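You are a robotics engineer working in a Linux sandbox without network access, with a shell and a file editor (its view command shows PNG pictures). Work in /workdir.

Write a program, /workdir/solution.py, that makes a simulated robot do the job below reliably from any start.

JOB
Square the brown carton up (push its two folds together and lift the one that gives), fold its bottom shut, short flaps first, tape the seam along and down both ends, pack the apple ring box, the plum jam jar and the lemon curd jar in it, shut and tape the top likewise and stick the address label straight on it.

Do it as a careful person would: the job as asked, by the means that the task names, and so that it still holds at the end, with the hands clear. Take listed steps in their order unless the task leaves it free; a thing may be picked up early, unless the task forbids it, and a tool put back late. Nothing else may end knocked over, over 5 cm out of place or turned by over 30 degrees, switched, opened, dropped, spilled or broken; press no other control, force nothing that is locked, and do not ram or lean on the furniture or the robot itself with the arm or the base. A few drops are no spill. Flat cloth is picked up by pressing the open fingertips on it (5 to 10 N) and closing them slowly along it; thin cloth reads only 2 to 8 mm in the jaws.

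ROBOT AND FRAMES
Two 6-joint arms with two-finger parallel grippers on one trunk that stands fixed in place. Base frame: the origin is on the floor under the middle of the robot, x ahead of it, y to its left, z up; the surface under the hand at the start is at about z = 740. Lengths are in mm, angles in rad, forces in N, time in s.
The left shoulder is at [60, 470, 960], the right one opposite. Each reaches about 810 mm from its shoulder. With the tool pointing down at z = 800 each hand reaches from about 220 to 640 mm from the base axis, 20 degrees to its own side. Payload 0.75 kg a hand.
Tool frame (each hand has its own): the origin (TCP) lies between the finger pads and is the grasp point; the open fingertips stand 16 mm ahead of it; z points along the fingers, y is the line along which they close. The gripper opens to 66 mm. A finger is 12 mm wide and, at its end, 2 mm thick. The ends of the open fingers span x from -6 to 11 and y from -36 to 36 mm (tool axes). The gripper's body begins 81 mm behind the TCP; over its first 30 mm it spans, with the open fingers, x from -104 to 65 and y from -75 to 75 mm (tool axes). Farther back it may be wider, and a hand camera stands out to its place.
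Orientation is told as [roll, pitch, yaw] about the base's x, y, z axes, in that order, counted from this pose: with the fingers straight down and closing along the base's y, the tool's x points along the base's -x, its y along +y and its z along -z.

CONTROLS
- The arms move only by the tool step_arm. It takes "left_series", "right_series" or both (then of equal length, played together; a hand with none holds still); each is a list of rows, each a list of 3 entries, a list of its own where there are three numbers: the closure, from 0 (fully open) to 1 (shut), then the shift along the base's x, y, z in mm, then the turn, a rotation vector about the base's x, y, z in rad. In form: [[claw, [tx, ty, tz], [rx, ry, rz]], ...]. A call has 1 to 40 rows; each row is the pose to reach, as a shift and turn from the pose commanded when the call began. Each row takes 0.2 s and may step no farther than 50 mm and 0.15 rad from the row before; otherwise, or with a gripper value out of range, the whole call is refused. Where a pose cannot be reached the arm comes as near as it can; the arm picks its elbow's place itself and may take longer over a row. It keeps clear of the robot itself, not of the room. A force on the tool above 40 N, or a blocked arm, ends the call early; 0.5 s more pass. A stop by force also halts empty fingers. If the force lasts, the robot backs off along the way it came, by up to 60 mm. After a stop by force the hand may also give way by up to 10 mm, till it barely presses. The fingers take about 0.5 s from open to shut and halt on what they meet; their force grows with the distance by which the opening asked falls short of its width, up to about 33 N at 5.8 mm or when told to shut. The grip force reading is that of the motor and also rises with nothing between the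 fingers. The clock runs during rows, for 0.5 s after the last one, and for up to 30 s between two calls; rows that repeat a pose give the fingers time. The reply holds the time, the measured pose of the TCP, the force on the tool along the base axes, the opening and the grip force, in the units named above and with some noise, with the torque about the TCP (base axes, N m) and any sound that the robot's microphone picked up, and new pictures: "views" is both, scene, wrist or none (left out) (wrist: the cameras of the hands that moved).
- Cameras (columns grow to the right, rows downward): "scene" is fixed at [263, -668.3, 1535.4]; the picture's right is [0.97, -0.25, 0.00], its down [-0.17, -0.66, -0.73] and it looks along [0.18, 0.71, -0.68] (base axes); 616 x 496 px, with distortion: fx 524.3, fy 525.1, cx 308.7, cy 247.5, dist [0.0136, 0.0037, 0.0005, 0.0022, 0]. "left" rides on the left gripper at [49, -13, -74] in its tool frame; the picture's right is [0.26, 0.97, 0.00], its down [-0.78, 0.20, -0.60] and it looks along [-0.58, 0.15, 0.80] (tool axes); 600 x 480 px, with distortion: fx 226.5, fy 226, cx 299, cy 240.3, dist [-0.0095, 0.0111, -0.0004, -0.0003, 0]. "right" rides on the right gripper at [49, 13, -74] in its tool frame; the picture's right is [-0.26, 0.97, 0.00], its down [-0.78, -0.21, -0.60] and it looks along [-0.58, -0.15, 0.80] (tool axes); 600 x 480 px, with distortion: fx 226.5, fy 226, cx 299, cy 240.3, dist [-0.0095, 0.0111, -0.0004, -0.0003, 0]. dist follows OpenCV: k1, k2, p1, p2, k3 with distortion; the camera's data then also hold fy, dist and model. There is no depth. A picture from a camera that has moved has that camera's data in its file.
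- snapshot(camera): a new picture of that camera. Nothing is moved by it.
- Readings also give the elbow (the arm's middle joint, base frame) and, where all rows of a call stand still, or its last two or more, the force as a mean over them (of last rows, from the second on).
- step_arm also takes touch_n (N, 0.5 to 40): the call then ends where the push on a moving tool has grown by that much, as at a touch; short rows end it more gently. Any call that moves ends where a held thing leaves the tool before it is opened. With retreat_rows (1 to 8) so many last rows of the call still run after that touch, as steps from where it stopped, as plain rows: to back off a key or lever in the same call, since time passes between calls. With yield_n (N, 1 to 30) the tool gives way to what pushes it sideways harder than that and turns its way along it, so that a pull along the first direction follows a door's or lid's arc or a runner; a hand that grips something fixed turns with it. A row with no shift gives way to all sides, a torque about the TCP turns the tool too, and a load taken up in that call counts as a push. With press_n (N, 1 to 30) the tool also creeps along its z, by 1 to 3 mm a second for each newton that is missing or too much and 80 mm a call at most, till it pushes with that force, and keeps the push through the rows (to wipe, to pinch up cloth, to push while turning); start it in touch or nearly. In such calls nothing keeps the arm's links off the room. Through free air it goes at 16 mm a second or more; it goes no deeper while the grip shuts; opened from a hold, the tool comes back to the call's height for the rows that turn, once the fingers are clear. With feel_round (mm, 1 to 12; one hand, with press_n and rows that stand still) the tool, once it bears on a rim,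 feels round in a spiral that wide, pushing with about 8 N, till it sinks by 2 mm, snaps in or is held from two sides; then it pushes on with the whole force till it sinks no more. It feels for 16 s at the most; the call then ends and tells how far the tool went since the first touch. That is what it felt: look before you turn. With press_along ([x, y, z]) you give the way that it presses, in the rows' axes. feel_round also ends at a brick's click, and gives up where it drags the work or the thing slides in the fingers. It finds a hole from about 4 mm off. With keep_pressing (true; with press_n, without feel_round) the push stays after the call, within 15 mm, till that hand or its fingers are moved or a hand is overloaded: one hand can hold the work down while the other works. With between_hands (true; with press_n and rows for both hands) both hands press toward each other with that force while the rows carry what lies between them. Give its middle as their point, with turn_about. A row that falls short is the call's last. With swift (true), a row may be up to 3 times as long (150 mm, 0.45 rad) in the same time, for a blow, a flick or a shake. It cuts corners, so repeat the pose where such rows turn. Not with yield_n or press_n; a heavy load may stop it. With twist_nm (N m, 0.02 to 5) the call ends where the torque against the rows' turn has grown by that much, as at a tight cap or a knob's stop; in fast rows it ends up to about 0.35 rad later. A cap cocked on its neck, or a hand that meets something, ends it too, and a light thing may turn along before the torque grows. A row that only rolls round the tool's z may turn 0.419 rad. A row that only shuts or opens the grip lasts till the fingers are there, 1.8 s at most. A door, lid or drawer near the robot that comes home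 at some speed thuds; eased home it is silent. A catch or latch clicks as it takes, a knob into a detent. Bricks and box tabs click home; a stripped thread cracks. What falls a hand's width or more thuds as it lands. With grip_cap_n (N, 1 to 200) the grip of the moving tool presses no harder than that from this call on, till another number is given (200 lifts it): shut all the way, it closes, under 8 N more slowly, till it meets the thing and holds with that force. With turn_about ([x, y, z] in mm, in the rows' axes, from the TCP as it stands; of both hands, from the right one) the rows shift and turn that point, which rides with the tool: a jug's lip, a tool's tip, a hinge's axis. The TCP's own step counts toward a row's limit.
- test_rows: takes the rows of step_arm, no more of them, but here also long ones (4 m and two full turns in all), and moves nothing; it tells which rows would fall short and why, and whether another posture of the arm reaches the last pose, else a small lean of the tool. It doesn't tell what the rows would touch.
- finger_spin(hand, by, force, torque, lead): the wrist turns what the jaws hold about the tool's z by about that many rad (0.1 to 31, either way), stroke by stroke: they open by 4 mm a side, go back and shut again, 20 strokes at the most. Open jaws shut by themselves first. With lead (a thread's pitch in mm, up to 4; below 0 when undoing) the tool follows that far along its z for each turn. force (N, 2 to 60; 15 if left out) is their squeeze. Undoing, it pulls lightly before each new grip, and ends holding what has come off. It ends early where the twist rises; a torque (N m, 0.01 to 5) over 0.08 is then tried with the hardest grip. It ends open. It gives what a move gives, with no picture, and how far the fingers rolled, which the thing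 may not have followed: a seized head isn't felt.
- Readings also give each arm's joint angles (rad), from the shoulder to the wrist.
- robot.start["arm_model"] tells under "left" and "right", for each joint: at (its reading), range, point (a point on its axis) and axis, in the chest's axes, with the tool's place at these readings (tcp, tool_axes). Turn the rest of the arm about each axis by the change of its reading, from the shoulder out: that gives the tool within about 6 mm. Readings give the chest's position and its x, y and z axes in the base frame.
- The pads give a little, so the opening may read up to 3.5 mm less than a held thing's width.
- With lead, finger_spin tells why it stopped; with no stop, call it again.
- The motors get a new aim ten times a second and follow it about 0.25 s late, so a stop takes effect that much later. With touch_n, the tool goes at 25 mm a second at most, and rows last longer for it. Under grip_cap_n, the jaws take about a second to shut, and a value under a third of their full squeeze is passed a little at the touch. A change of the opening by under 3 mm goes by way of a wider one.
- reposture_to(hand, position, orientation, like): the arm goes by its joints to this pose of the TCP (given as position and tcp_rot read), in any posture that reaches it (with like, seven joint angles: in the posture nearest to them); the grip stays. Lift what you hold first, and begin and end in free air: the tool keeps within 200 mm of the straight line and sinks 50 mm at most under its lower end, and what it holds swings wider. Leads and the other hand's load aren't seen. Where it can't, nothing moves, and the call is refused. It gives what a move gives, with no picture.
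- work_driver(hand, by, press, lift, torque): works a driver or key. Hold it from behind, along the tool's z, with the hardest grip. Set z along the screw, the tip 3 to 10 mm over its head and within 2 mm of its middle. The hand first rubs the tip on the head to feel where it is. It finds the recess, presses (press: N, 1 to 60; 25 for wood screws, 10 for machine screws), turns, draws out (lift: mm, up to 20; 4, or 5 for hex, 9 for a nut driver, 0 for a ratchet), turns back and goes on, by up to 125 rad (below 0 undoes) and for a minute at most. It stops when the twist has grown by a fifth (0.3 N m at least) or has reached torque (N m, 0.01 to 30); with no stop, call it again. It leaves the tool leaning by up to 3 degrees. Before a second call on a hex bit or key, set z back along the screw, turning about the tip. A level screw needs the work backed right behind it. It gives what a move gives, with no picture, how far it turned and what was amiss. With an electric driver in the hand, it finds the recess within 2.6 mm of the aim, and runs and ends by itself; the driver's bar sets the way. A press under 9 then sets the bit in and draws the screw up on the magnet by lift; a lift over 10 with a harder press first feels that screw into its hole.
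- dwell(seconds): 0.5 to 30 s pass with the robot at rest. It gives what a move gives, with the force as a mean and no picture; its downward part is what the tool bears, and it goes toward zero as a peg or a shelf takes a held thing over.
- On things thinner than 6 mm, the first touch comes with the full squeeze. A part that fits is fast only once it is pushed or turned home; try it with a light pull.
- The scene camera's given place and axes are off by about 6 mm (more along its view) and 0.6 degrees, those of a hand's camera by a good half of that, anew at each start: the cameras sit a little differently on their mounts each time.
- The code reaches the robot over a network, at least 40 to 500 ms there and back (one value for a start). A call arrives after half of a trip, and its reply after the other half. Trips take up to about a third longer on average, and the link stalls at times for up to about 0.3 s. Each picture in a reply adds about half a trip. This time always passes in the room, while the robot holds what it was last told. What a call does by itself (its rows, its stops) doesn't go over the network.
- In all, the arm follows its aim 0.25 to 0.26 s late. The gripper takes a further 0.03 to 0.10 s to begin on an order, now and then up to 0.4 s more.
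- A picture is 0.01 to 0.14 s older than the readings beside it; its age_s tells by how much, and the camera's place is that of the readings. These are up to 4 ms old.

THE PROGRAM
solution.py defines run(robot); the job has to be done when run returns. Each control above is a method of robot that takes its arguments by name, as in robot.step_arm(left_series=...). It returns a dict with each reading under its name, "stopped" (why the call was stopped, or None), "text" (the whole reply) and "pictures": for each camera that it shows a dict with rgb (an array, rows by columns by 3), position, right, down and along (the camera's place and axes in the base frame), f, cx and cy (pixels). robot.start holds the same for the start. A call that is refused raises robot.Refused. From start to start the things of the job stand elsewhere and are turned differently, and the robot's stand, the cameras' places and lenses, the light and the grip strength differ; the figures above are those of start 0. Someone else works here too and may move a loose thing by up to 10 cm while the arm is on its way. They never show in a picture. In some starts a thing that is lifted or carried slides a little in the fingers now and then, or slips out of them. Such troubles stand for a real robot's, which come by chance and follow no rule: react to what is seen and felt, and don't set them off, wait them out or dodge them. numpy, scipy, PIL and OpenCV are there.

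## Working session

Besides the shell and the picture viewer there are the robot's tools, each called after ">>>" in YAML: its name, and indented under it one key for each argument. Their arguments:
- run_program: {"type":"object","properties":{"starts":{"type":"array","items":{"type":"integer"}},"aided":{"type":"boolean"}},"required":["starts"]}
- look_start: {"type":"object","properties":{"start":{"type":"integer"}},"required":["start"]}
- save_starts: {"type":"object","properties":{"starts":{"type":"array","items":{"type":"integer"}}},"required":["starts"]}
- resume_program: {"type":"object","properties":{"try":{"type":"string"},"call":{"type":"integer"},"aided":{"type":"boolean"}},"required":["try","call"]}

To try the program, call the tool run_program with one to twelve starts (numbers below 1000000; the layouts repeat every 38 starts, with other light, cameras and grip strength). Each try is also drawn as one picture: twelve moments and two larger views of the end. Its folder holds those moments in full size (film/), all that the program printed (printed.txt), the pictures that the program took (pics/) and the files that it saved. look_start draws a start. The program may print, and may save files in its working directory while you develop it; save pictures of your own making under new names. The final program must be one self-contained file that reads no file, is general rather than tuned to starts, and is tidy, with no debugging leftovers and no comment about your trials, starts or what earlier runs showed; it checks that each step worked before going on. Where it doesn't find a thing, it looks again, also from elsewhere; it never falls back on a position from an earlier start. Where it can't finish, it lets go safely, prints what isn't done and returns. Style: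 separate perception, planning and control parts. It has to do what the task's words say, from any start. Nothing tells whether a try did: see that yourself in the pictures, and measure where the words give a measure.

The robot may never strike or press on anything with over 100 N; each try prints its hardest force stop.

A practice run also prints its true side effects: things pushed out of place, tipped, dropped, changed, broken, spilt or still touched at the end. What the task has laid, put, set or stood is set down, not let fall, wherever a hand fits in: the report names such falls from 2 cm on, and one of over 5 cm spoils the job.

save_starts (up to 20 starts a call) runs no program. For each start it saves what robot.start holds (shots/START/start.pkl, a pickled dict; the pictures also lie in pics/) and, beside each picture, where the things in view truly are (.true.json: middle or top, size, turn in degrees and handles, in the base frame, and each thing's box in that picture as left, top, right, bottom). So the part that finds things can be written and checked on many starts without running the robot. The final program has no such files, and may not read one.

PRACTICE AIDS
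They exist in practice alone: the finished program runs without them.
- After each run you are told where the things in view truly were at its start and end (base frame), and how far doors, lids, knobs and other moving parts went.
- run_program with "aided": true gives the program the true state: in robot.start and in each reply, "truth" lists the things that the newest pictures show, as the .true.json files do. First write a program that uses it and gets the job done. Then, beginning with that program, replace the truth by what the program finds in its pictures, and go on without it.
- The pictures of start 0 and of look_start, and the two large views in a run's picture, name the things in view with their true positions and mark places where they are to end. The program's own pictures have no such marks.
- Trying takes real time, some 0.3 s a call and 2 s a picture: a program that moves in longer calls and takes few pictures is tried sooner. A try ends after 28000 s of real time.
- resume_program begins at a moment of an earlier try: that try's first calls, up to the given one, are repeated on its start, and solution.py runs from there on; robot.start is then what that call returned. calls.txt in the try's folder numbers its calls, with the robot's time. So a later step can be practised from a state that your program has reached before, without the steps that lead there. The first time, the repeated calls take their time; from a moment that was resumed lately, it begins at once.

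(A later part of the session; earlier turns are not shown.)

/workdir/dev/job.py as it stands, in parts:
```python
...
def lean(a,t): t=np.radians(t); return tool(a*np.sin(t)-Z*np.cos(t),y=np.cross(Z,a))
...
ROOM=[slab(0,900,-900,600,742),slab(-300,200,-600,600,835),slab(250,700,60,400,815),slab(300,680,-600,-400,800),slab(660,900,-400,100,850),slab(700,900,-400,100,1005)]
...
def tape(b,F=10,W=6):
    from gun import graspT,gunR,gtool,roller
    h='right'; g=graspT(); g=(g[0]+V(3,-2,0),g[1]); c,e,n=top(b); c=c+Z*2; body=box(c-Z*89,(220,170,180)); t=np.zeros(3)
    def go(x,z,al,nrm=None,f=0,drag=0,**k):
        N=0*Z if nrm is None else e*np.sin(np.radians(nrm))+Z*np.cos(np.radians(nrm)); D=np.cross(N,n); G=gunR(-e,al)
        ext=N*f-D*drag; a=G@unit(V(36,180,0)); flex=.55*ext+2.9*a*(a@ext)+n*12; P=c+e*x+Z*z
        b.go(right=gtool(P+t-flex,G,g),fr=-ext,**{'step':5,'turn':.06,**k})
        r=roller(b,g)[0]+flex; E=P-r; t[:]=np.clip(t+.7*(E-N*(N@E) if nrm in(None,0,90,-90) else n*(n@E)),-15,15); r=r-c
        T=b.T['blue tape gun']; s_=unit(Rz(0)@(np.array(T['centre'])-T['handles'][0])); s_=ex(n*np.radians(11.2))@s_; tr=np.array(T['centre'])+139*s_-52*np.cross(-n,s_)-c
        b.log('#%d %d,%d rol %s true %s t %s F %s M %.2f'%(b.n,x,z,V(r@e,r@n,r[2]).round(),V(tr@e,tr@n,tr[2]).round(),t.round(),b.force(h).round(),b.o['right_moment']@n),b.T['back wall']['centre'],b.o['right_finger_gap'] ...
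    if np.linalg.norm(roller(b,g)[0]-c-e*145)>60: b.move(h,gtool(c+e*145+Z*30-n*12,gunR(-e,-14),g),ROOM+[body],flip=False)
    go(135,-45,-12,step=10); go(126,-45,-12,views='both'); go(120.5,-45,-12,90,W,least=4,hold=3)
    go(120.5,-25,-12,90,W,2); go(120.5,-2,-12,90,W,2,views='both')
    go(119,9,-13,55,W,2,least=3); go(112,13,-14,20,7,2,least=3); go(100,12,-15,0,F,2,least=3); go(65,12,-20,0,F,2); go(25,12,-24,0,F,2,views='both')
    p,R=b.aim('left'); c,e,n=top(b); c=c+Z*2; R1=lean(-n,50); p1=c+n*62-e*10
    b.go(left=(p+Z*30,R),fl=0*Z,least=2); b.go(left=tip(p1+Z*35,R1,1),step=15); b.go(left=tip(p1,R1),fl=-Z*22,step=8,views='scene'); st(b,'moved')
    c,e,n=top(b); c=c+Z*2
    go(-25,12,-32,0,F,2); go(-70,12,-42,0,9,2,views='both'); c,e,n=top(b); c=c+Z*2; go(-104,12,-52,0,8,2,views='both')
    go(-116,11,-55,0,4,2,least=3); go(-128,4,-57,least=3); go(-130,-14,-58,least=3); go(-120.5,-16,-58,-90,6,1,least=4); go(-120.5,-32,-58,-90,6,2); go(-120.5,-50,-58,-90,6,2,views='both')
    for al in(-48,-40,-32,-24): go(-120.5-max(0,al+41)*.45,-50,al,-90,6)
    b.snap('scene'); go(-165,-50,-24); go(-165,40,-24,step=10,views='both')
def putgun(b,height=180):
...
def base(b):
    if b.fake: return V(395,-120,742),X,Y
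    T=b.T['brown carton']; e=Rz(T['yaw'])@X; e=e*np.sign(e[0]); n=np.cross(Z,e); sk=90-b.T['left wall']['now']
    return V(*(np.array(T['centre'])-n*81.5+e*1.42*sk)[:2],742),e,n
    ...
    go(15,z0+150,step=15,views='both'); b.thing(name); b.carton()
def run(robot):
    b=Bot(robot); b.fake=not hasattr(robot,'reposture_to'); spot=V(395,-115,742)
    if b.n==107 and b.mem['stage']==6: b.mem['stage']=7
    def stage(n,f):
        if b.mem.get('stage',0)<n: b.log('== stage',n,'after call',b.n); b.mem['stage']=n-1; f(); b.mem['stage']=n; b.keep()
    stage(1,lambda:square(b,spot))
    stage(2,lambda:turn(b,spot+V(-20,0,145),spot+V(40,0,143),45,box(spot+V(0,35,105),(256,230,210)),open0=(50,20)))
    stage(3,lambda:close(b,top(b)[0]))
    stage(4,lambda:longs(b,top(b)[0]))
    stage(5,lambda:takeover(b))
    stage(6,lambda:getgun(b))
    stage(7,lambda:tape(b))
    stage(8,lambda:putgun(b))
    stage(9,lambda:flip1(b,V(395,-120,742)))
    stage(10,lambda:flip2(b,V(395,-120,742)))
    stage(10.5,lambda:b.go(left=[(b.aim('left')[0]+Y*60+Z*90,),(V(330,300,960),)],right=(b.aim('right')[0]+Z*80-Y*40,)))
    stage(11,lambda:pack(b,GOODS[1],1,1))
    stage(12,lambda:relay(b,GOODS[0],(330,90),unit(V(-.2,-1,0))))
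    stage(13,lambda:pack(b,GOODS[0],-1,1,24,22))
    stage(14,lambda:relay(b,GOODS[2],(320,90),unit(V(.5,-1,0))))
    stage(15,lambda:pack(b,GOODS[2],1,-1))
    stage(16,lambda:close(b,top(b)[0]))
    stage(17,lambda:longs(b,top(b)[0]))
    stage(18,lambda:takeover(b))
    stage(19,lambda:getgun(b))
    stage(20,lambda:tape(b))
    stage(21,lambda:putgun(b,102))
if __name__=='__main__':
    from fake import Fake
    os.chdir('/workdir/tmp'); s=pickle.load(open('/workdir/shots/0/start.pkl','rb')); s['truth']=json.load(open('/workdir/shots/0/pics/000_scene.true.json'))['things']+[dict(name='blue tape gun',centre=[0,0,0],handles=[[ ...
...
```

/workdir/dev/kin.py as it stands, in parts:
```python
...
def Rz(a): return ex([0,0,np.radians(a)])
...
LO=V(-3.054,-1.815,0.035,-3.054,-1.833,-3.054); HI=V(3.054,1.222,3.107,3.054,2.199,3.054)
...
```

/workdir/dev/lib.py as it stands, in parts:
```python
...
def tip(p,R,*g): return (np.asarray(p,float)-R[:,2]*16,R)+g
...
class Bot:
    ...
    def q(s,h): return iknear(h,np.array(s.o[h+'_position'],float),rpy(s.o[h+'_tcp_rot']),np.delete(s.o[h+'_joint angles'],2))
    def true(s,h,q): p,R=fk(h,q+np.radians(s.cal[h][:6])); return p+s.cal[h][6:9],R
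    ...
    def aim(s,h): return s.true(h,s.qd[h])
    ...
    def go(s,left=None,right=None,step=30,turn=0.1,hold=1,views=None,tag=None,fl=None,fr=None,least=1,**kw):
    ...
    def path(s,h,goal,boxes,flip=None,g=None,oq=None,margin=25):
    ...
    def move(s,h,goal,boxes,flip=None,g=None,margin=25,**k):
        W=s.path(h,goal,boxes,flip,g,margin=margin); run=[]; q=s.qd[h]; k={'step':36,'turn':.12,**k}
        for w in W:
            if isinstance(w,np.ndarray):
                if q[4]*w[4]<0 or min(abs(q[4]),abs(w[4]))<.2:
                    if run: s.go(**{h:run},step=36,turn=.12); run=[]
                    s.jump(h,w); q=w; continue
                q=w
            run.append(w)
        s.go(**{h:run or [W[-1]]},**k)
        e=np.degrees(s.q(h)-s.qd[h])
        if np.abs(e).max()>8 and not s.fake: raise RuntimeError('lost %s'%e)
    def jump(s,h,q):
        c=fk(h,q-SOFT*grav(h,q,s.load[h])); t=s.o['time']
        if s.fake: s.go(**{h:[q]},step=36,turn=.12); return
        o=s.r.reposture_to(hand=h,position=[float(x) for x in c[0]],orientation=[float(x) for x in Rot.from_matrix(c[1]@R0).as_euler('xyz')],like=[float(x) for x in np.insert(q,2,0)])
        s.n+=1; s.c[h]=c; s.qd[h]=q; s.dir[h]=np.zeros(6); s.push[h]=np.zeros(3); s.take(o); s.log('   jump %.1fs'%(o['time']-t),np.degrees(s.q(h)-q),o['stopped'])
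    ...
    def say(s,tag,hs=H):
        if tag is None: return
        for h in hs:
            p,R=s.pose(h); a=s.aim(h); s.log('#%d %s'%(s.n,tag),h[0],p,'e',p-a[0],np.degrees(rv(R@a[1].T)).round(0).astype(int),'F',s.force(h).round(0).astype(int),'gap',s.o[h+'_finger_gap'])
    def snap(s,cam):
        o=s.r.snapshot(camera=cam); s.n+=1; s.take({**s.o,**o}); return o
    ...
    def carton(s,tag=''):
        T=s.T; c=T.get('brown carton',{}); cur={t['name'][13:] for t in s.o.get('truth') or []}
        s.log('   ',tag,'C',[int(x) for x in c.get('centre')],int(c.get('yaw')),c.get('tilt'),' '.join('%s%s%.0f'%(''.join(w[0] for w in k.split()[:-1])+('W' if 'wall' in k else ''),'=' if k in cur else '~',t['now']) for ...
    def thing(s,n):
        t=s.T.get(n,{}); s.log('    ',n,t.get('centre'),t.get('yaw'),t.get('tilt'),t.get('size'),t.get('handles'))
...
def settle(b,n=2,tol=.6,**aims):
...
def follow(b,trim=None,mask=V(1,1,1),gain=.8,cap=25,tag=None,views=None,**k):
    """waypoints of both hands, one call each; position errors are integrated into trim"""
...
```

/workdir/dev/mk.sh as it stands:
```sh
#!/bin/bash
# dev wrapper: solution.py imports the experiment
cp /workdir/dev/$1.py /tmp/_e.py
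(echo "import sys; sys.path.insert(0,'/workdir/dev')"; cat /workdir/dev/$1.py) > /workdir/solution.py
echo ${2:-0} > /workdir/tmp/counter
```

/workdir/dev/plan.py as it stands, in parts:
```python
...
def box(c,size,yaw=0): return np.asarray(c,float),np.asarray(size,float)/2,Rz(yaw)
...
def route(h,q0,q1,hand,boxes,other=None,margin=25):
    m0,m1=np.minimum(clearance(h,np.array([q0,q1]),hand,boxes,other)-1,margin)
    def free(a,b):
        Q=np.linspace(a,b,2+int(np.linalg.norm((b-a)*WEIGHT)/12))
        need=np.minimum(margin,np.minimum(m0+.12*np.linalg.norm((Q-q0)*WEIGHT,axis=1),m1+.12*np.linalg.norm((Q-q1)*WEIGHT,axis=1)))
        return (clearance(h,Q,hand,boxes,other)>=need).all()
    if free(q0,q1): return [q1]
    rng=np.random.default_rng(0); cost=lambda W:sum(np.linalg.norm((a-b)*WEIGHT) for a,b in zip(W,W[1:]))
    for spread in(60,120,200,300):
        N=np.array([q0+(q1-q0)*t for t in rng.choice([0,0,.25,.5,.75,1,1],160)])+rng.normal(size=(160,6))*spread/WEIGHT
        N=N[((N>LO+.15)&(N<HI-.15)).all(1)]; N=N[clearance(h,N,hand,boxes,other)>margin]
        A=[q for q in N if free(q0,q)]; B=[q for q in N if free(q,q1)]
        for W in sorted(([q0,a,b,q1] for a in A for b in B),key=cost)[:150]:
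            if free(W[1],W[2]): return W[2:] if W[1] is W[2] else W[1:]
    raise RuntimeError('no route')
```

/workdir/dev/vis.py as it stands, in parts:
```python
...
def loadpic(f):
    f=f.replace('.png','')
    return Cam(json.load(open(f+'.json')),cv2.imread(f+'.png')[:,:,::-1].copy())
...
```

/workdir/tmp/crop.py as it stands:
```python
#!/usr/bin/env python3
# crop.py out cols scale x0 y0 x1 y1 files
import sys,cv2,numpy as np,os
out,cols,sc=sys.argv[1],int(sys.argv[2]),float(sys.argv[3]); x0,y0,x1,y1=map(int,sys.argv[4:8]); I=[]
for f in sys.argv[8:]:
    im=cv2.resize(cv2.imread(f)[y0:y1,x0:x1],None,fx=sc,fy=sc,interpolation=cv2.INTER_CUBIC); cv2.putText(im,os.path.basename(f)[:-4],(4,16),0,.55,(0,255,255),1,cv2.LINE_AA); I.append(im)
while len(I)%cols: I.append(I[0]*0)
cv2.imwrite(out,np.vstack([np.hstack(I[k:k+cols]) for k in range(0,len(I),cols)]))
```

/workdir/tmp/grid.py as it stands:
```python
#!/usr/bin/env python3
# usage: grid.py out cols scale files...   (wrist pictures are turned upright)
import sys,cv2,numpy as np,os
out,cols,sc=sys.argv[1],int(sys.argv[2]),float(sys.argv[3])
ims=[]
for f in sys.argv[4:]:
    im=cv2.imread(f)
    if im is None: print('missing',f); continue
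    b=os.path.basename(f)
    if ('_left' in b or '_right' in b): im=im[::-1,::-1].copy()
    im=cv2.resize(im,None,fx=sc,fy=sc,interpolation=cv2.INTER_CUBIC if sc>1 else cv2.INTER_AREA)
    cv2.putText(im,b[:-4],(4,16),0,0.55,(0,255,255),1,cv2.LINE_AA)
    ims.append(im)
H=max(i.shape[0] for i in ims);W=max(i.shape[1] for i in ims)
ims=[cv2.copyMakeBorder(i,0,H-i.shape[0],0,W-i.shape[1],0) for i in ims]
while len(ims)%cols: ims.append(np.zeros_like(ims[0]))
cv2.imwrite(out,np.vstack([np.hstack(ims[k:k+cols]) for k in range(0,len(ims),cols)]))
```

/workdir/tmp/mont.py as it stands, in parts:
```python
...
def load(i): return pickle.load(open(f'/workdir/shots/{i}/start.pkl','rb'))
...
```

View /workdir/tmp/a.png

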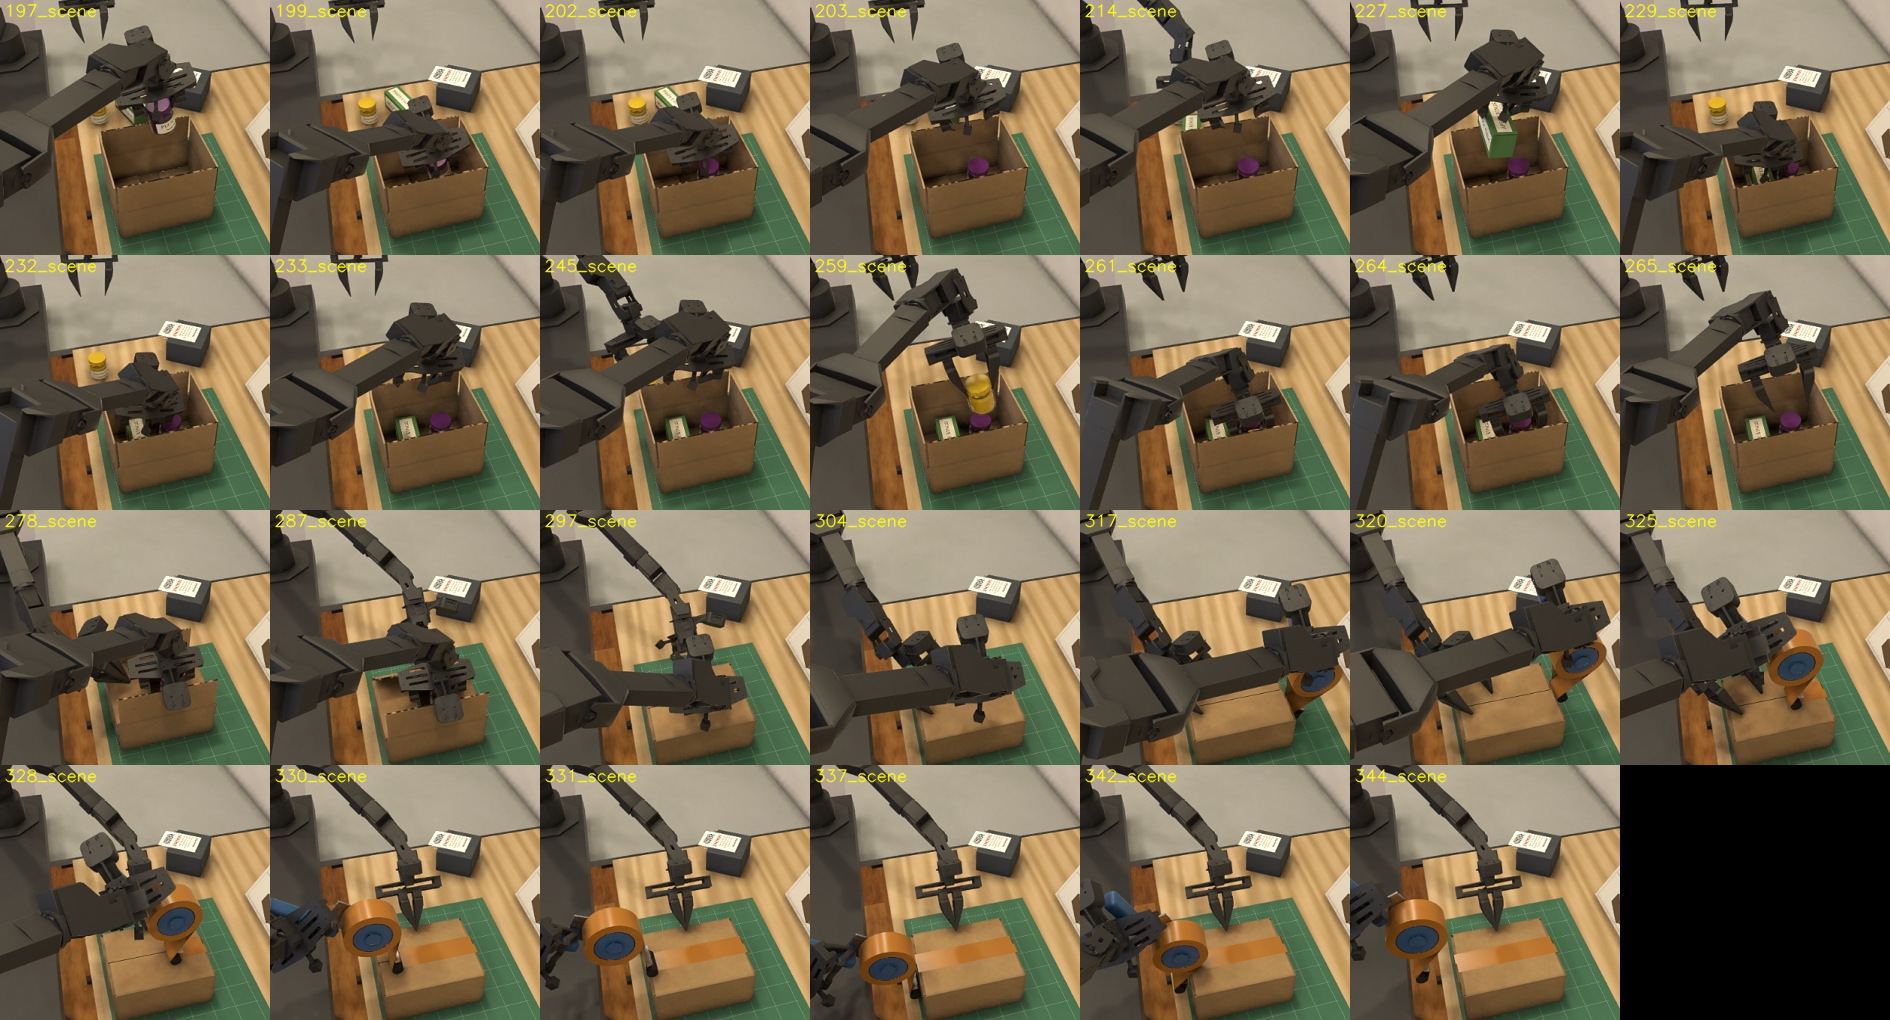

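```bash
cd /workdir
R=$(tmp/L); python3 - <<E
import sys; sys.path.insert(0,'dev')
from vis import *
a=cv2.imread('$R/film.png')[600:,70:570]
c=loadpic('$R/pics/344_scene'); b=cv2.resize(c.rgb[130:430,410:616,::-1],None,fx=2.66,fy=2.66,interpolation=cv2.INTER_CUBIC)
a=cv2.resize(a,None,fx=2,fy=2,interpolation=cv2.INTER_CUBIC)
f=cv2.resize(c.rgb[140:240,290:400,::-1],None,fx=4,fy=4,interpolation=cv2.INTER_CUBIC)
cv2.imwrite('tmp/a.png',np.hstack([a[:798],b[:798],np.vstack([f,f*0])[:798]]))
E
ls data/* | head -20; grep -l "label feeder" shots/*/pics/*.true.json | head -3; python3 -c "
import json,glob
for f in glob.glob('shots/*/pics/*.true.json'):
    for t in json.load(open(f))['things']:
        if 'feeder' in t['name'] or 'goal' in str(t): print(f,t)
" | head -5
```

```text
data/cal0:
000_left.json
000_left.png
000_right.json
000_right.png
000_scene.json
000_scene.png
001_scene.json
001_scene.png
002_left.json
002_left.png
003_left.json
003_left.png
005_left.json
005_left.png
007_left.json
007_left.png
008_left.json
008_left.png
010_left.json
shots/1/pics/000_left.true.json
shots/1/pics/000_right.true.json
shots/1/pics/000_scene.true.json
shots/3/pics/000_scene.true.json {'name': 'label feeder', 'centre': [572.0, 194.0, 777.0], 'size': [120.0, 118.0, 75.0], 'yaw': -96.0, 'tilt': 0, 'foot_top_z': [740.0, 815.0], 'box': [205, 292, 272, 357]}
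shots/3/pics/000_right.true.json {'name': 'label feeder', 'centre': [572.0, 194.0, 777.0], 'size': [120.0, 118.0, 75.0], 'yaw': -96.0, 'tilt': 0, 'foot_top_z': [740.0, 815.0], 'box': [497, 180, 583, 194]}
shots/3/pics/000_left.true.json {'name': 'label feeder', 'centre': [572.0, 194.0, 777.0], 'size': [120.0, 118.0, 75.0], 'yaw': -96.0, 'tilt': 0, 'foot_top_z': [740.0, 815.0], 'box': [230, 203, 318, 291]}
shots/33/pics/000_scene.true.json {'name': 'label feeder', 'centre': [612.0, 145.0, 777.0], 'size': [120.0, 118.0, 75.0], 'yaw': -78.0, 'tilt': 0, 'foot_top_z': [740.0, 815.0], 'box': [326, 153, 393, 215]}
shots/33/pics/000_right.true.json {'name': 'label feeder', 'centre': [612.0, 145.0, 777.0], 'size': [120.0, 118.0, 75.0], 'yaw': -78.0, 'tilt': 0, 'foot_top_z': [740.0, 815.0], 'box': [496, 266, 510, 283]}Exception ignored on flushing sys.stdout:
BrokenPipeError: [Errno 32] Broken pipe
```

View /workdir/tmp/a.png

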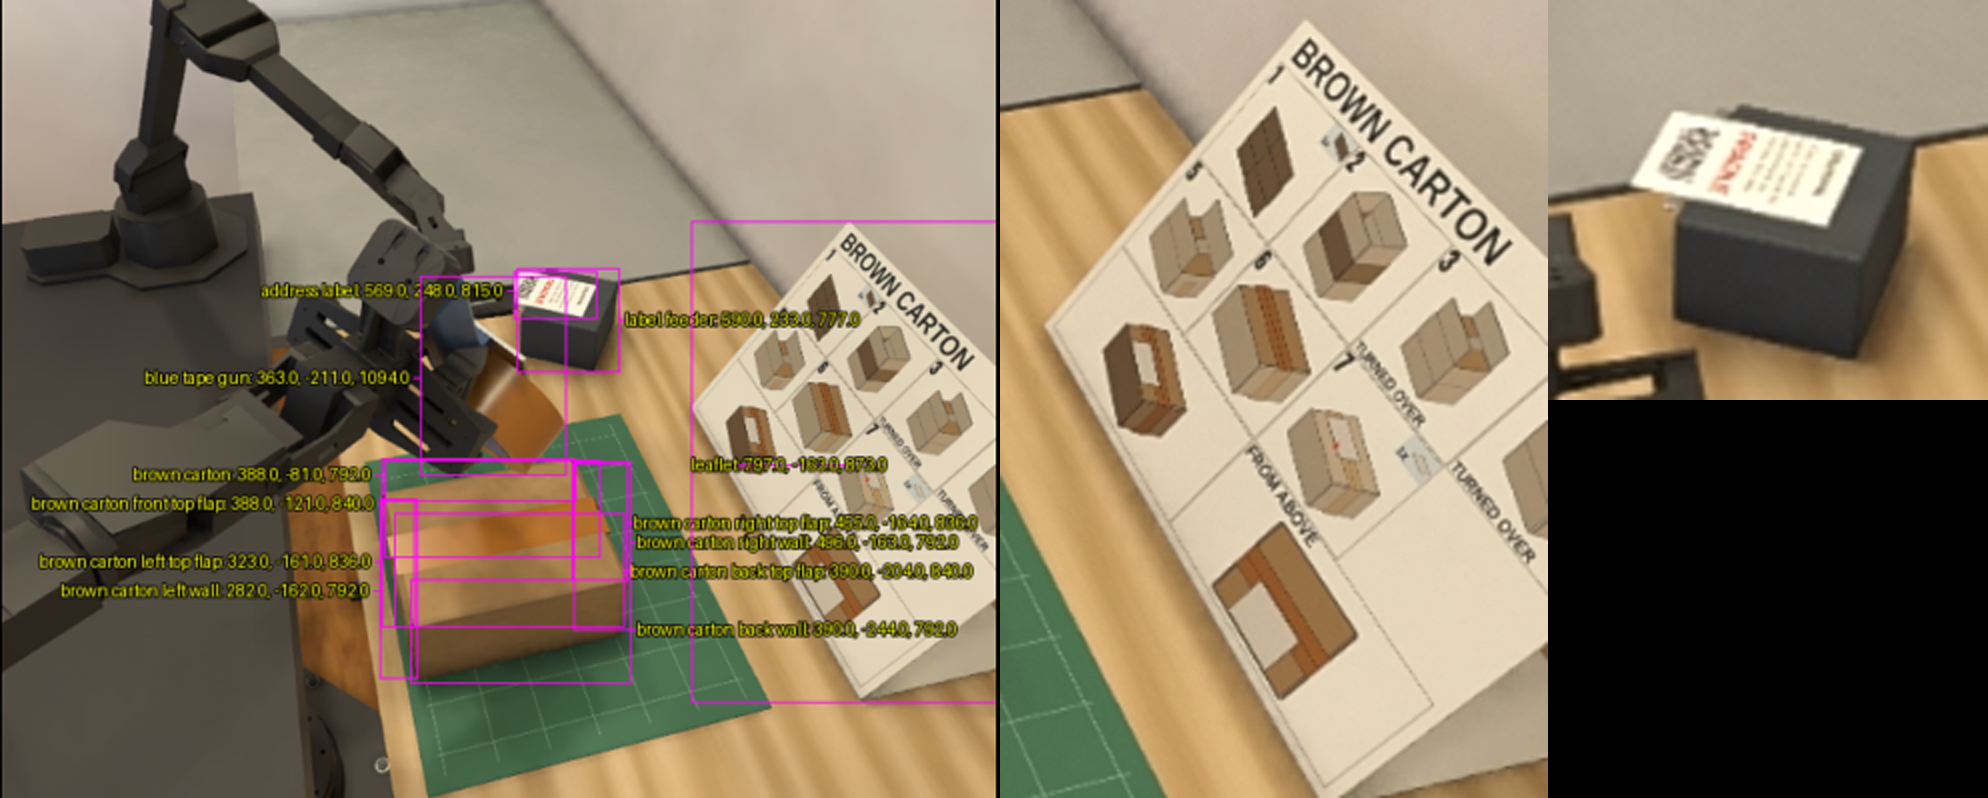

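```bash
cd /workdir; python3 - <<'E'
s=open('dev/lib.py').read()
a=s.index("                if q[4]*w[4]<0 or"); z=s.index("                q=w\n            run.append")
s=s[:a]+'''                if q[4]*w[4]<0:
                    t0=q[4]/(q[4]-w[4]); dt=.25/abs(q[4]-w[4]); A=q+(w-q)*max(0,t0-dt); B=q+(w-q)*min(1,t0+dt)
                    s.go(**{h:run+[A]},step=36,turn=.12); run=[]; s.jump(h,B)
'''+s[z:]
open('dev/lib.py','w').write(s)
s=open('dev/plan.py').read()
s=s.replace("N=N[((N>LO+.15)&(N<HI-.15)).all(1)];","N=N[((N>LO+.15)&(N<HI-.15)).all(1)&(np.abs(N[:,4])>.25)&((N[:,4]*q0[4]>0)|(N[:,4]*q1[4]>0))];")
open('dev/plan.py','w').write(s)
s=open('dev/job.py').read()
s=s.replace("for al in(-48,-40,-32,-24): go(","for al in(-50,-44,-38): go(").replace("go(-165,-50,-24); go(-165,40,-24,","go(-145,-50,-38); go(-150,40,-42,")
s=s.replace("    if b.n==107 and b.mem['stage']==6: b.mem['stage']=7\n","""    if b.n==291 and b.mem['stage']==19: b.mem['stage']=20; p,R=b.aim('right'); b.go(right=[(p-X*25,R),(p-X*28+Z*90,R)],fr=0*X,step=8)\n""")
z=s.index('def run(')
s=s[:z]+'''def getlabel(b,th=12):
    h='left'; c,e,n=base(b); T=b.T['address label']; u=Rz(T['yaw'])@Y; u=u*np.sign(u[0]); p=np.array(T['centre'])-u*(57-17)
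    R=lean(u,90-th)@Rz(90); room=ROOM[:2]+ROOM[3:]+[box(c+Z*50,(220,170,102)),box(p+u*66-Z*38,(120,118,75),T['yaw'])]
    b.move(h,tip(p-u*50+Z*15,R),room,g=.6); b.go(left=tip(p-u*28,R),step=8); settle(b,left=tip(p-u*28,R),tol=.7); b.snap(h); b.snap('scene')
    b.go(left=(b.aim(h)[0]+u*28,R),step=6); settle(b,left=tip(p,R),tol=.7); b.snap(h); b.go(left=(None,None,1),hold=4,views='both'); b.say('grip',[h]); b.thing('address label')
    p,R=b.aim(h)
    for d,z in((15,3),(40,8),(80,15),(110,60)): b.go(left=(p-u*d+Z*z,R),step=6,views='both'); b.say('pull',[h]); b.thing('address label')
'''+s[z:]
s=s.replace("putgun(b,102))\n","putgun(b,102))\n    stage(22,lambda:getlabel(b))\n")
open('dev/job.py','w').write(s)
E
python3 dev/job.py | tail -4; dev/mk.sh job
```

```text
   route-low platform right 12 -109
   route-low platform right 12 -105
   route-low platform right 12 -109
Traceback (most recent call last):
  File "/workdir/dev/job.py", line 224, in <module>
    try: run(Fake(s))
         ~~~^^^^^^^^^
  File "/workdir/dev/job.py", line 211, in run
    stage(13,lambda:pack(b,GOODS[0],-1,1,24,22))
    ~~~~~^^^^^^^^^^^^^^^^^^^^^^^^^^^^^^^^^^^^^^^
  File "/workdir/dev/job.py", line 197, in stage
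    if b.mem.get('stage',0)<n: b.log('== stage',n,'after call',b.n); b.mem['stage']=n-1; f(); b.mem['stage']=n; b.keep()
                                                                                         ~^^
  File "/workdir/dev/job.py", line 211, in <lambda>
    stage(13,lambda:pack(b,GOODS[0],-1,1,24,22))
                    ~~~~^^^^^^^^^^^^^^^^^^^^^^^
  File "/workdir/dev/job.py", line 174, in pack
    G,R,room=pick(b,h,name,a,t,off); u=unit(FLAT*(SH[h]-G))
             ~~~~^^^^^^^^^^^^^^^^^^
  File "/workdir/dev/job.py", line 162, in pick
    b.go(**{h:(b.aim(h)[0]-Z*28,R)},step=6); b.go(**{h:(None,None,1)},hold=4); b.say('grip',[h])
    ~~~~^^^^^^^^^^^^^^^^^^^^^^^^^^^^^^^^^^^
  File "/workdir/dev/lib.py", line 76, in go
    Rw={h:s.rows(h,w,step,turn) for h,w in W.items()}
          ~~~~~~^^^^^^^^^^^^^^^
  File "/workdir/dev/lib.py", line 66, in rows
    if not ok(q1): raise RuntimeError('unreach %s %s %s'%(h,p+d*(i+1)/n,q1))
                   ^^^^^^^^^^^^^^^^^^^^^^^^^^^^^^^^^^^^^^^^^^^^^^^^^^^^^^^^^
RuntimeError: unreach right [171.  142.6 638.8] [ 1.4  1.2  1.  -0.   0.5  0.1]
```

>>> resume_program:
  try: "050_start0"
  call: 291
  aided: true

```text
start 0: the program ran to its end; ended at 751 s after 23 calls; force stops 0; side effects: pc label is still touched; picture: runs/051_start0/film.png
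truly, at the start (base frame, mm): brown carton middle [465.0, -14.0, 744.0], turned -89.0 degrees; apple ring box middle [408.0, 199.0, 771.0], turned 111.0 degrees; brown carton inside top [422.0, -15.0, 825.0], turned -89.0 degrees; plum jam jar middle [296.0, 109.0, 775.0], turned 28.0 degrees; lemon curd jar middle [309.0, 197.0, 775.0], turned 20.0 degrees; address label middle [569.0, 248.0, 815.0], turned -124.0 degrees; brown carton left bottom flap middle [379.0, 9.0, 750.0], turned to 0.0 degrees (shut 90.0, open 0.0); brown carton front bottom flap middle [376.0, -16.0, 744.0], turned to 0.0 degrees (shut 90.0, open 0.0); brown carton back bottom flap middle [379.0, -176.0, 753.0], turned to 0.0 degrees (shut 90.0, open 0.0); brown carton left wall middle [464.0, 11.0, 750.0], turned to 2.0 degrees (shut 90.0, open 0.0); brown carton right bottom flap middle [383.0, -201.0, 747.0], turned to -0.0 degrees (shut 90.0, open 0.0); brown carton back wall middle [467.0, -174.0, 753.0], turned to 178.0 degrees (shut 90.0, open 0.0); brown carton right wall middle [468.0, -199.0, 747.0], turned to 2.0 degrees (shut 90.0, open 0.0); brown carton left top flap middle [549.0, 13.0, 750.0], turned to 0.0 degrees (shut 90.0, open 0.0); brown carton front top flap middle [553.0, -12.0, 744.0], turned to 0.0 degrees (shut 90.0, open 0.0); brown carton back top flap middle [556.0, -172.0, 753.0], turned to 0.0 degrees (shut 90.0, open 0.0)
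truly, at the end (base frame, mm): brown carton middle [389.0, -80.0, 792.0], turned -1.0 degrees; address label middle [471.0, 309.0, 856.0], turned -125.0 degrees; blue tape gun middle [490.0, -477.0, 769.0], turned 18.0 degrees; label feeder middle [590.0, 233.0, 777.0], turned -124.0 degrees; brown carton back wall middle [388.0, -243.0, 792.0], turned to 91.1 degrees (shut 90.0, open 0.0); brown carton back top flap middle [389.0, -203.0, 840.0], turned to 90.1 degrees (shut 90.0, open 0.0); brown carton back bottom flap middle [389.0, -203.0, 744.0], turned to 90.0 degrees (shut 90.0, open 0.0); brown carton right top flap middle [454.0, -164.0, 836.0], turned to 90.0 degrees (shut 90.0, open 0.0); brown carton right wall middle [495.0, -164.0, 792.0], turned to 88.9 degrees (shut 90.0, open 0.0); brown carton left top flap middle [322.0, -159.0, 836.0], turned to 90.0 degrees (shut 90.0, open 0.0); brown carton front top flap middle [388.0, -120.0, 840.0], turned to 90.3 degrees (shut 90.0, open 0.0); brown carton left wall middle [281.0, -159.0, 792.0], turned to 88.9 degrees (shut 90.0, open 0.0)
truly, parts that move: brown carton left bottom flap turns from 90 (shut) to 0 (open) degrees: 0 at the start, 0 to 89.8 on the way, 89.7 at the end; brown carton front bottom flap turns from 90 (shut) to 0 (open) degrees: 0 at the start, 0 to 90.1 on the way, 90 at the end; brown carton back bottom flap turns from 90 (shut) to 0 (open) degrees: 0 at the start, 0 to 90.1 on the way, 90 at the end; brown carton left wall turns from 90 (shut) to 0 (open) degrees: 2 at the start, 2 to 89 on the way, 88.9 at the end; brown carton right bottom flap turns from 90 (shut) to 0 (open) degrees: -0 at the start, -0 to 89.8 on the way, 89.7 at the end; brown carton back wall turns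 from 90 (shut) to 0 (open) degrees: 178 at the start, 91.1 to 178 on the way, 91.1 at the end; brown carton right wall turns from 90 (shut) to 0 (open) degrees: 2 at the start, 2 to 89 on the way, 88.9 at the end; brown carton left top flap turns from 90 (shut) to 0 (open) degrees: 0 at the start, 0 to 90 on the way, 90 at the end
```

```bash
cd /workdir; R=$(tmp/L); cat $R/log.txt | cut -c1-140 | sed 's/\.0//g;  s/  */ /g' | uniq; python3 tmp/crop.py tmp/b.png 4 1.9 180 80 420 270 $(ls $R/pics/*_scene.png| tail -n 6); python3 tmp/grid.py tmp/c.png 4 .76 $(ls $R/pics/*_left.png | tail -n 7); python3 -c "
import cv2,numpy as np
cv2.imwrite('tmp/a.png',np.vstack([cv2.imread('tmp/b.png')[:,:1824],cv2.imread('tmp/c.png')[:,:1824]]))"
```

```text
state from 050_start0/state.pkl 291 1
== stage 21 after call 292
 route right 3 [-17. 6. 136. 93. 25. 59.] clr [59.]
 blue tape gun [491, -475, 790] 17 6 [307, 125, 58] [[407, -519, 799]]
#298 down L [376. -38. 913.] [ 1. -2. -1.] R [ 463. -504. 752.] [-2. -0. 1.] th 88.9 [389, -80, 792] -1 90
 blue tape gun [490, -477, 769] 18 0 [307, 125, 58] [[407, -522, 770]]
 blue tape gun [490, -477, 769] 18 0 [307, 125, 58] [[407, -522, 769]]
== stage 22 after call 300
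 route left 3 [ 12. 35. 135. -23. -69. -86.] clr [29.]
 jump 1.5s [-0.1 0.4 -0.4 0.4 0. -0.1] None
#310 grip l [523.7 278.2 821.7] e [1.4 0.5 4.9] [ 0 -1 0] F [-10 5 9] gap 0.1
 address label [569, 247, 818] -124 0 [76, 114, 0] None
#311 pull l [510.1 284.8 823. ] e [ 0.2 -1.3 3.3] [0 0 0] F [ 2 -1 -2] gap 0
 address label [555, 254, 819] -124 0 [76, 114, 0] None
#312 pull l [488.9 299.2 826.2] e [-0.3 -0.8 1.5] [0 0 0] F [ 3 -1 -5] gap 0
 address label [534, 268, 821] -124 5 [76, 114, 0] None
#313 pull l [455.9 321.1 833. ] e [-0.1 -1.3 1.3] [0 0 0] F [ 3 -1 -5] gap 0
 address label [501, 290, 824] -124 10 [76, 114, 0] None
#314 pull l [430.2 338.7 877.9] e [-0.9 -0.5 1.1] [0 0 0] F [ 2 0 -5] gap 0
 address label [471, 309, 856] -125 27 [76, 114, 0] None
```

View /workdir/tmp/a.png

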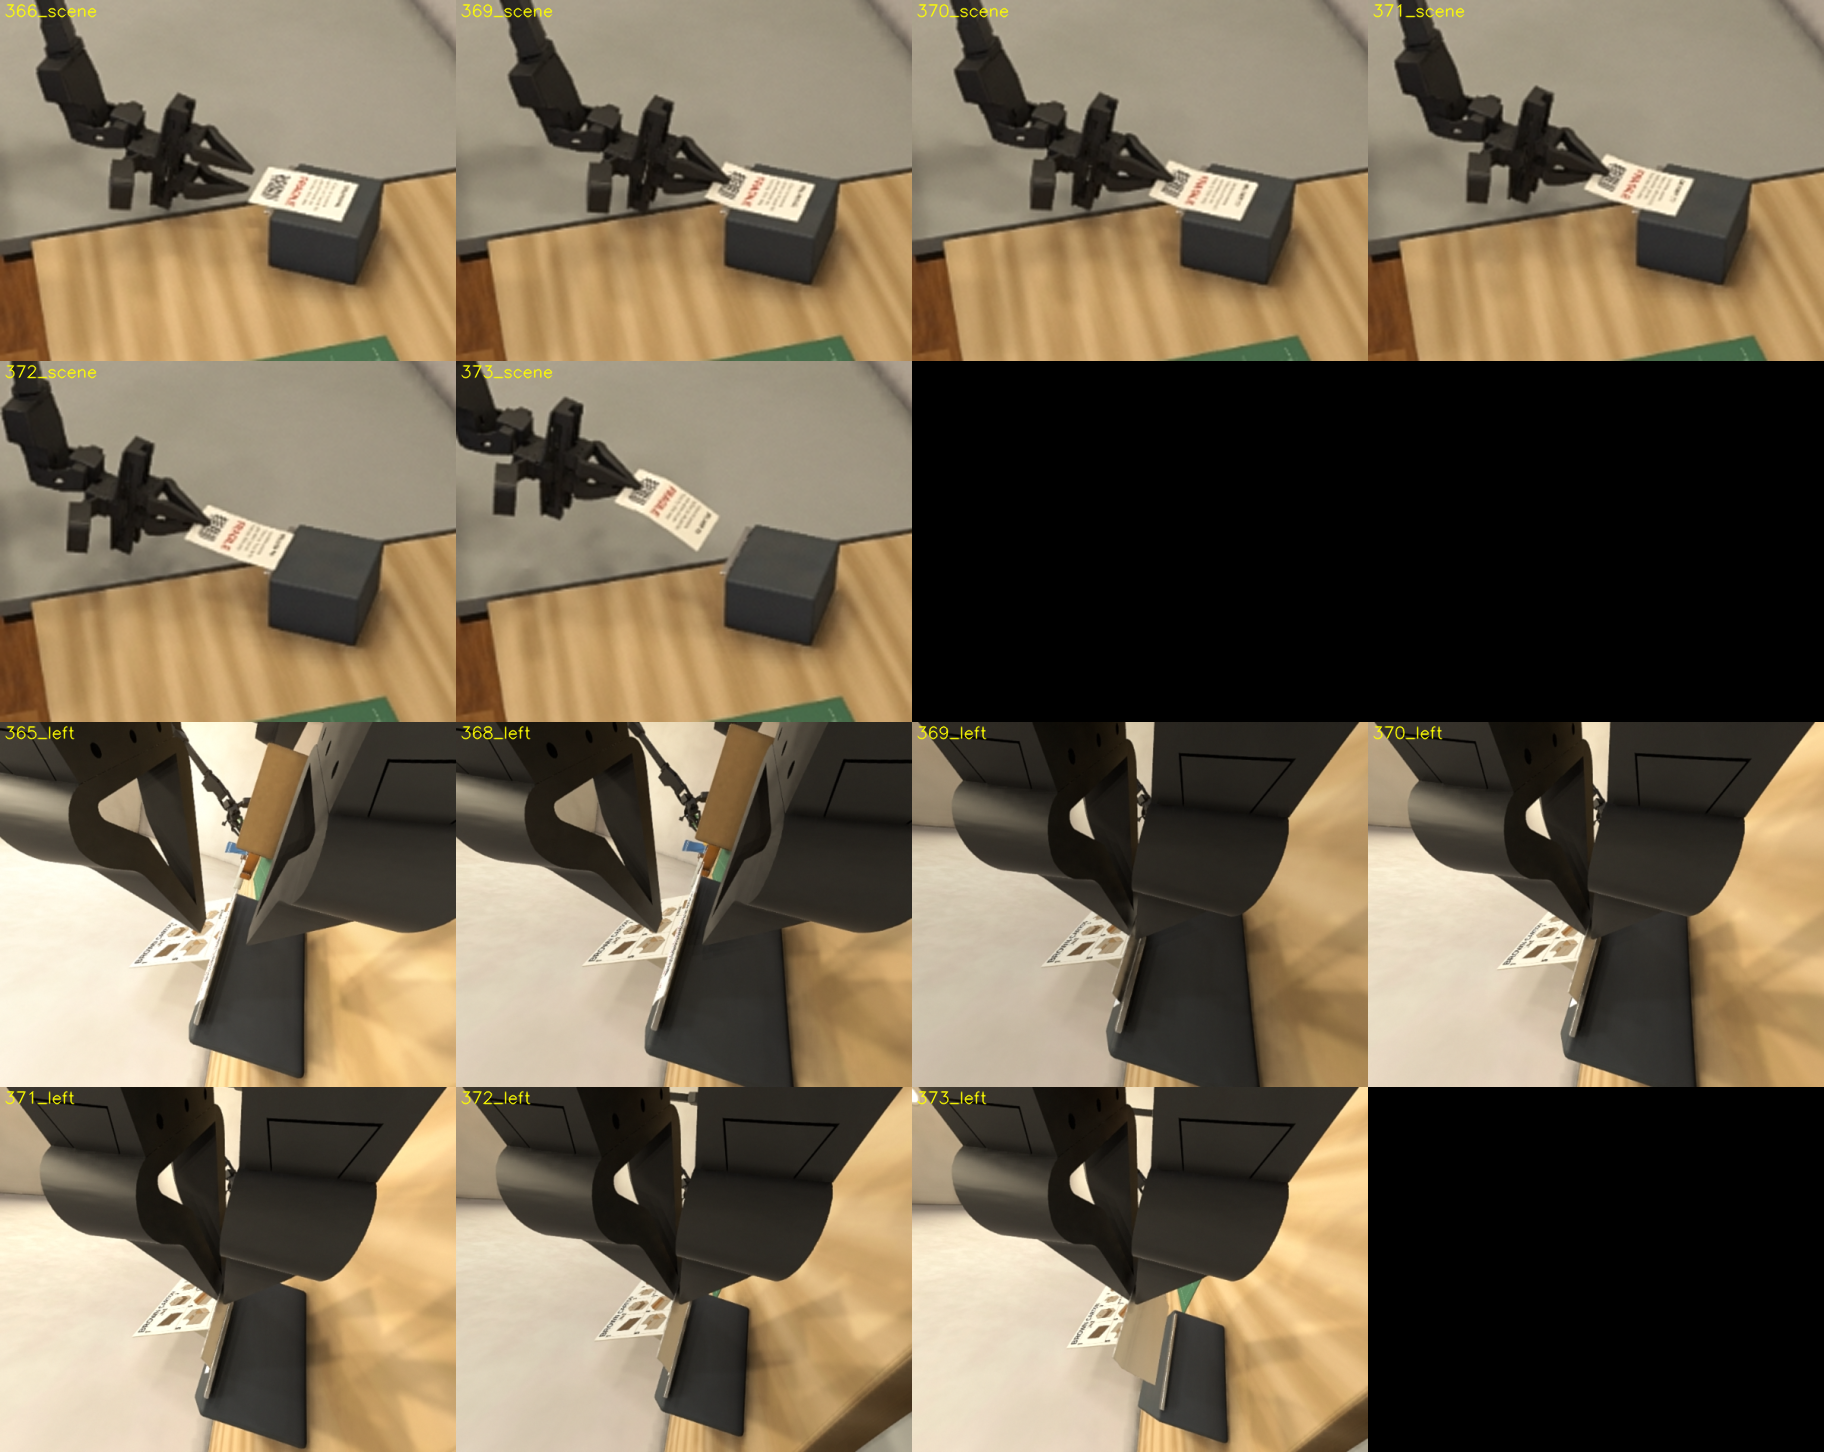

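```bash
cd /workdir; python3 - <<'E'
s=open('dev/job.py').read()
z=s.index('def run(')
s=s[:z]+'''def putlabel(b,th=17):
    h='left'; c,e,n=base(b); c=c+Z*100+n*41; R=lean(e,90-th)@Rz(90); room=ROOM[:2]+ROOM[3:]+[box(c-Z*50-n*41,(220,170,102))]
    def lab(t): b.thing('address label')
    b.go(left=(b.aim(h)[0]+Z*70,)); b.go(left=tip(V(400,120,940),R)); b.go(left=tip(c-e*28+Z*70,R),views='scene'); settle(b,left=tip(c-e*28+Z*70,R),tol=1); lab(0)
    t=None
    for x,z in((-29,50),(-34,35),(-38,20),(-40,11)): t=follow(b,t,left=[tip(c+e*x+Z*z,R)],views='scene',step=5); b.say('lay',[h]); lab(0)
    R2=lean(n,20)
    b.move('right',tip(c+e*42+Z*30,R2),room,g=1)
    for x in(42,10):
        b.go(right=tip(c+e*x+Z*12,R2),fr=0*Z,step=8); b.go(right=tip(c+e*x,R2),fr=-Z*8,step=4,least=3,views='scene'); b.say('press',['right']); lab(0)
    b.go(left=(None,None,.85),hold=3); p,R=b.aim(h)
    for d in(8,25,60): b.go(left=(p-e*d+Z*d*.2,R),step=4,views='scene'); b.say('out',[h]); lab(0)
    b.go(left=(p-e*60+Z*120+n*100,R))
    b.go(right=tip(c-e*50,R2),fr=-Z*6,step=8,views='scene'); lab(0)
    b.go(right=tip(c-e*50+Z*60,R2),fr=0*Z); b.go(right=(V(400,-330,1000),),views='both'); lab(0); b.carton()
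'''+s[z:]
s=s.replace("getlabel(b))\n","getlabel(b))\n    stage(23,lambda:putlabel(b))\n")
s=s.replace("    if b.fake: return V(395,-120,742),X,Y","    if b.fake: return V(389,-162,742),X,Y")
s=s.replace("    def stage(n,f):","    if b.fake and len(sys.argv)>1: b.mem['stage']=float(sys.argv[1])\n    def stage(n,f):")
open('dev/job.py','w').write(s)
E
python3 dev/job.py 21 | tail -4; dev/mk.sh job
```

```text
   route left 1 [ 12.  35. 135. 157.  69.  94.] clr [29.]
     address label [569.0, 248.0, 815.0] -124.0 0 [76.0, 114.0, 0.0] None
== stage 23 after call 15
Traceback (most recent call last):
  File "/workdir/dev/job.py", line 241, in <module>
    try: run(Fake(s))
         ~~~^^^^^^^^^
  File "/workdir/dev/job.py", line 237, in run
    stage(23,lambda:putlabel(b))
    ~~~~~^^^^^^^^^^^^^^^^^^^^^^^
  File "/workdir/dev/job.py", line 213, in stage
    if b.mem.get('stage',0)<n: b.log('== stage',n,'after call',b.n); b.mem['stage']=n-1; f(); b.mem['stage']=n; b.keep()
                                                                                         ~^^
  File "/workdir/dev/job.py", line 237, in <lambda>
    stage(23,lambda:putlabel(b))
                    ~~~~~~~~^^^
  File "/workdir/dev/job.py", line 196, in putlabel
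    b.go(left=(b.aim(h)[0]+Z*70,)); b.go(left=tip(V(400,120,940),R)); b.go(left=tip(c-e*28+Z*70,R),views='scene'); settle(b,left=tip(c-e*28+Z*70,R),tol=1); lab(0)
                                    ~~~~^^^^^^^^^^^^^^^^^^^^^^^^^^^^
  File "/workdir/dev/lib.py", line 76, in go
    Rw={h:s.rows(h,w,step,turn) for h,w in W.items()}
          ~~~~~~^^^^^^^^^^^^^^^
  File "/workdir/dev/lib.py", line 66, in rows
    if not ok(q1): raise RuntimeError('unreach %s %s %s'%(h,p+d*(i+1)/n,q1))
                   ^^^^^^^^^^^^^^^^^^^^^^^^^^^^^^^^^^^^^^^^^^^^^^^^^^^^^^^^^
RuntimeError: unreach left [417.7 287.1 942. ] [ 0.5  0.1  2.6 -3.1  0.9  1.5]
```

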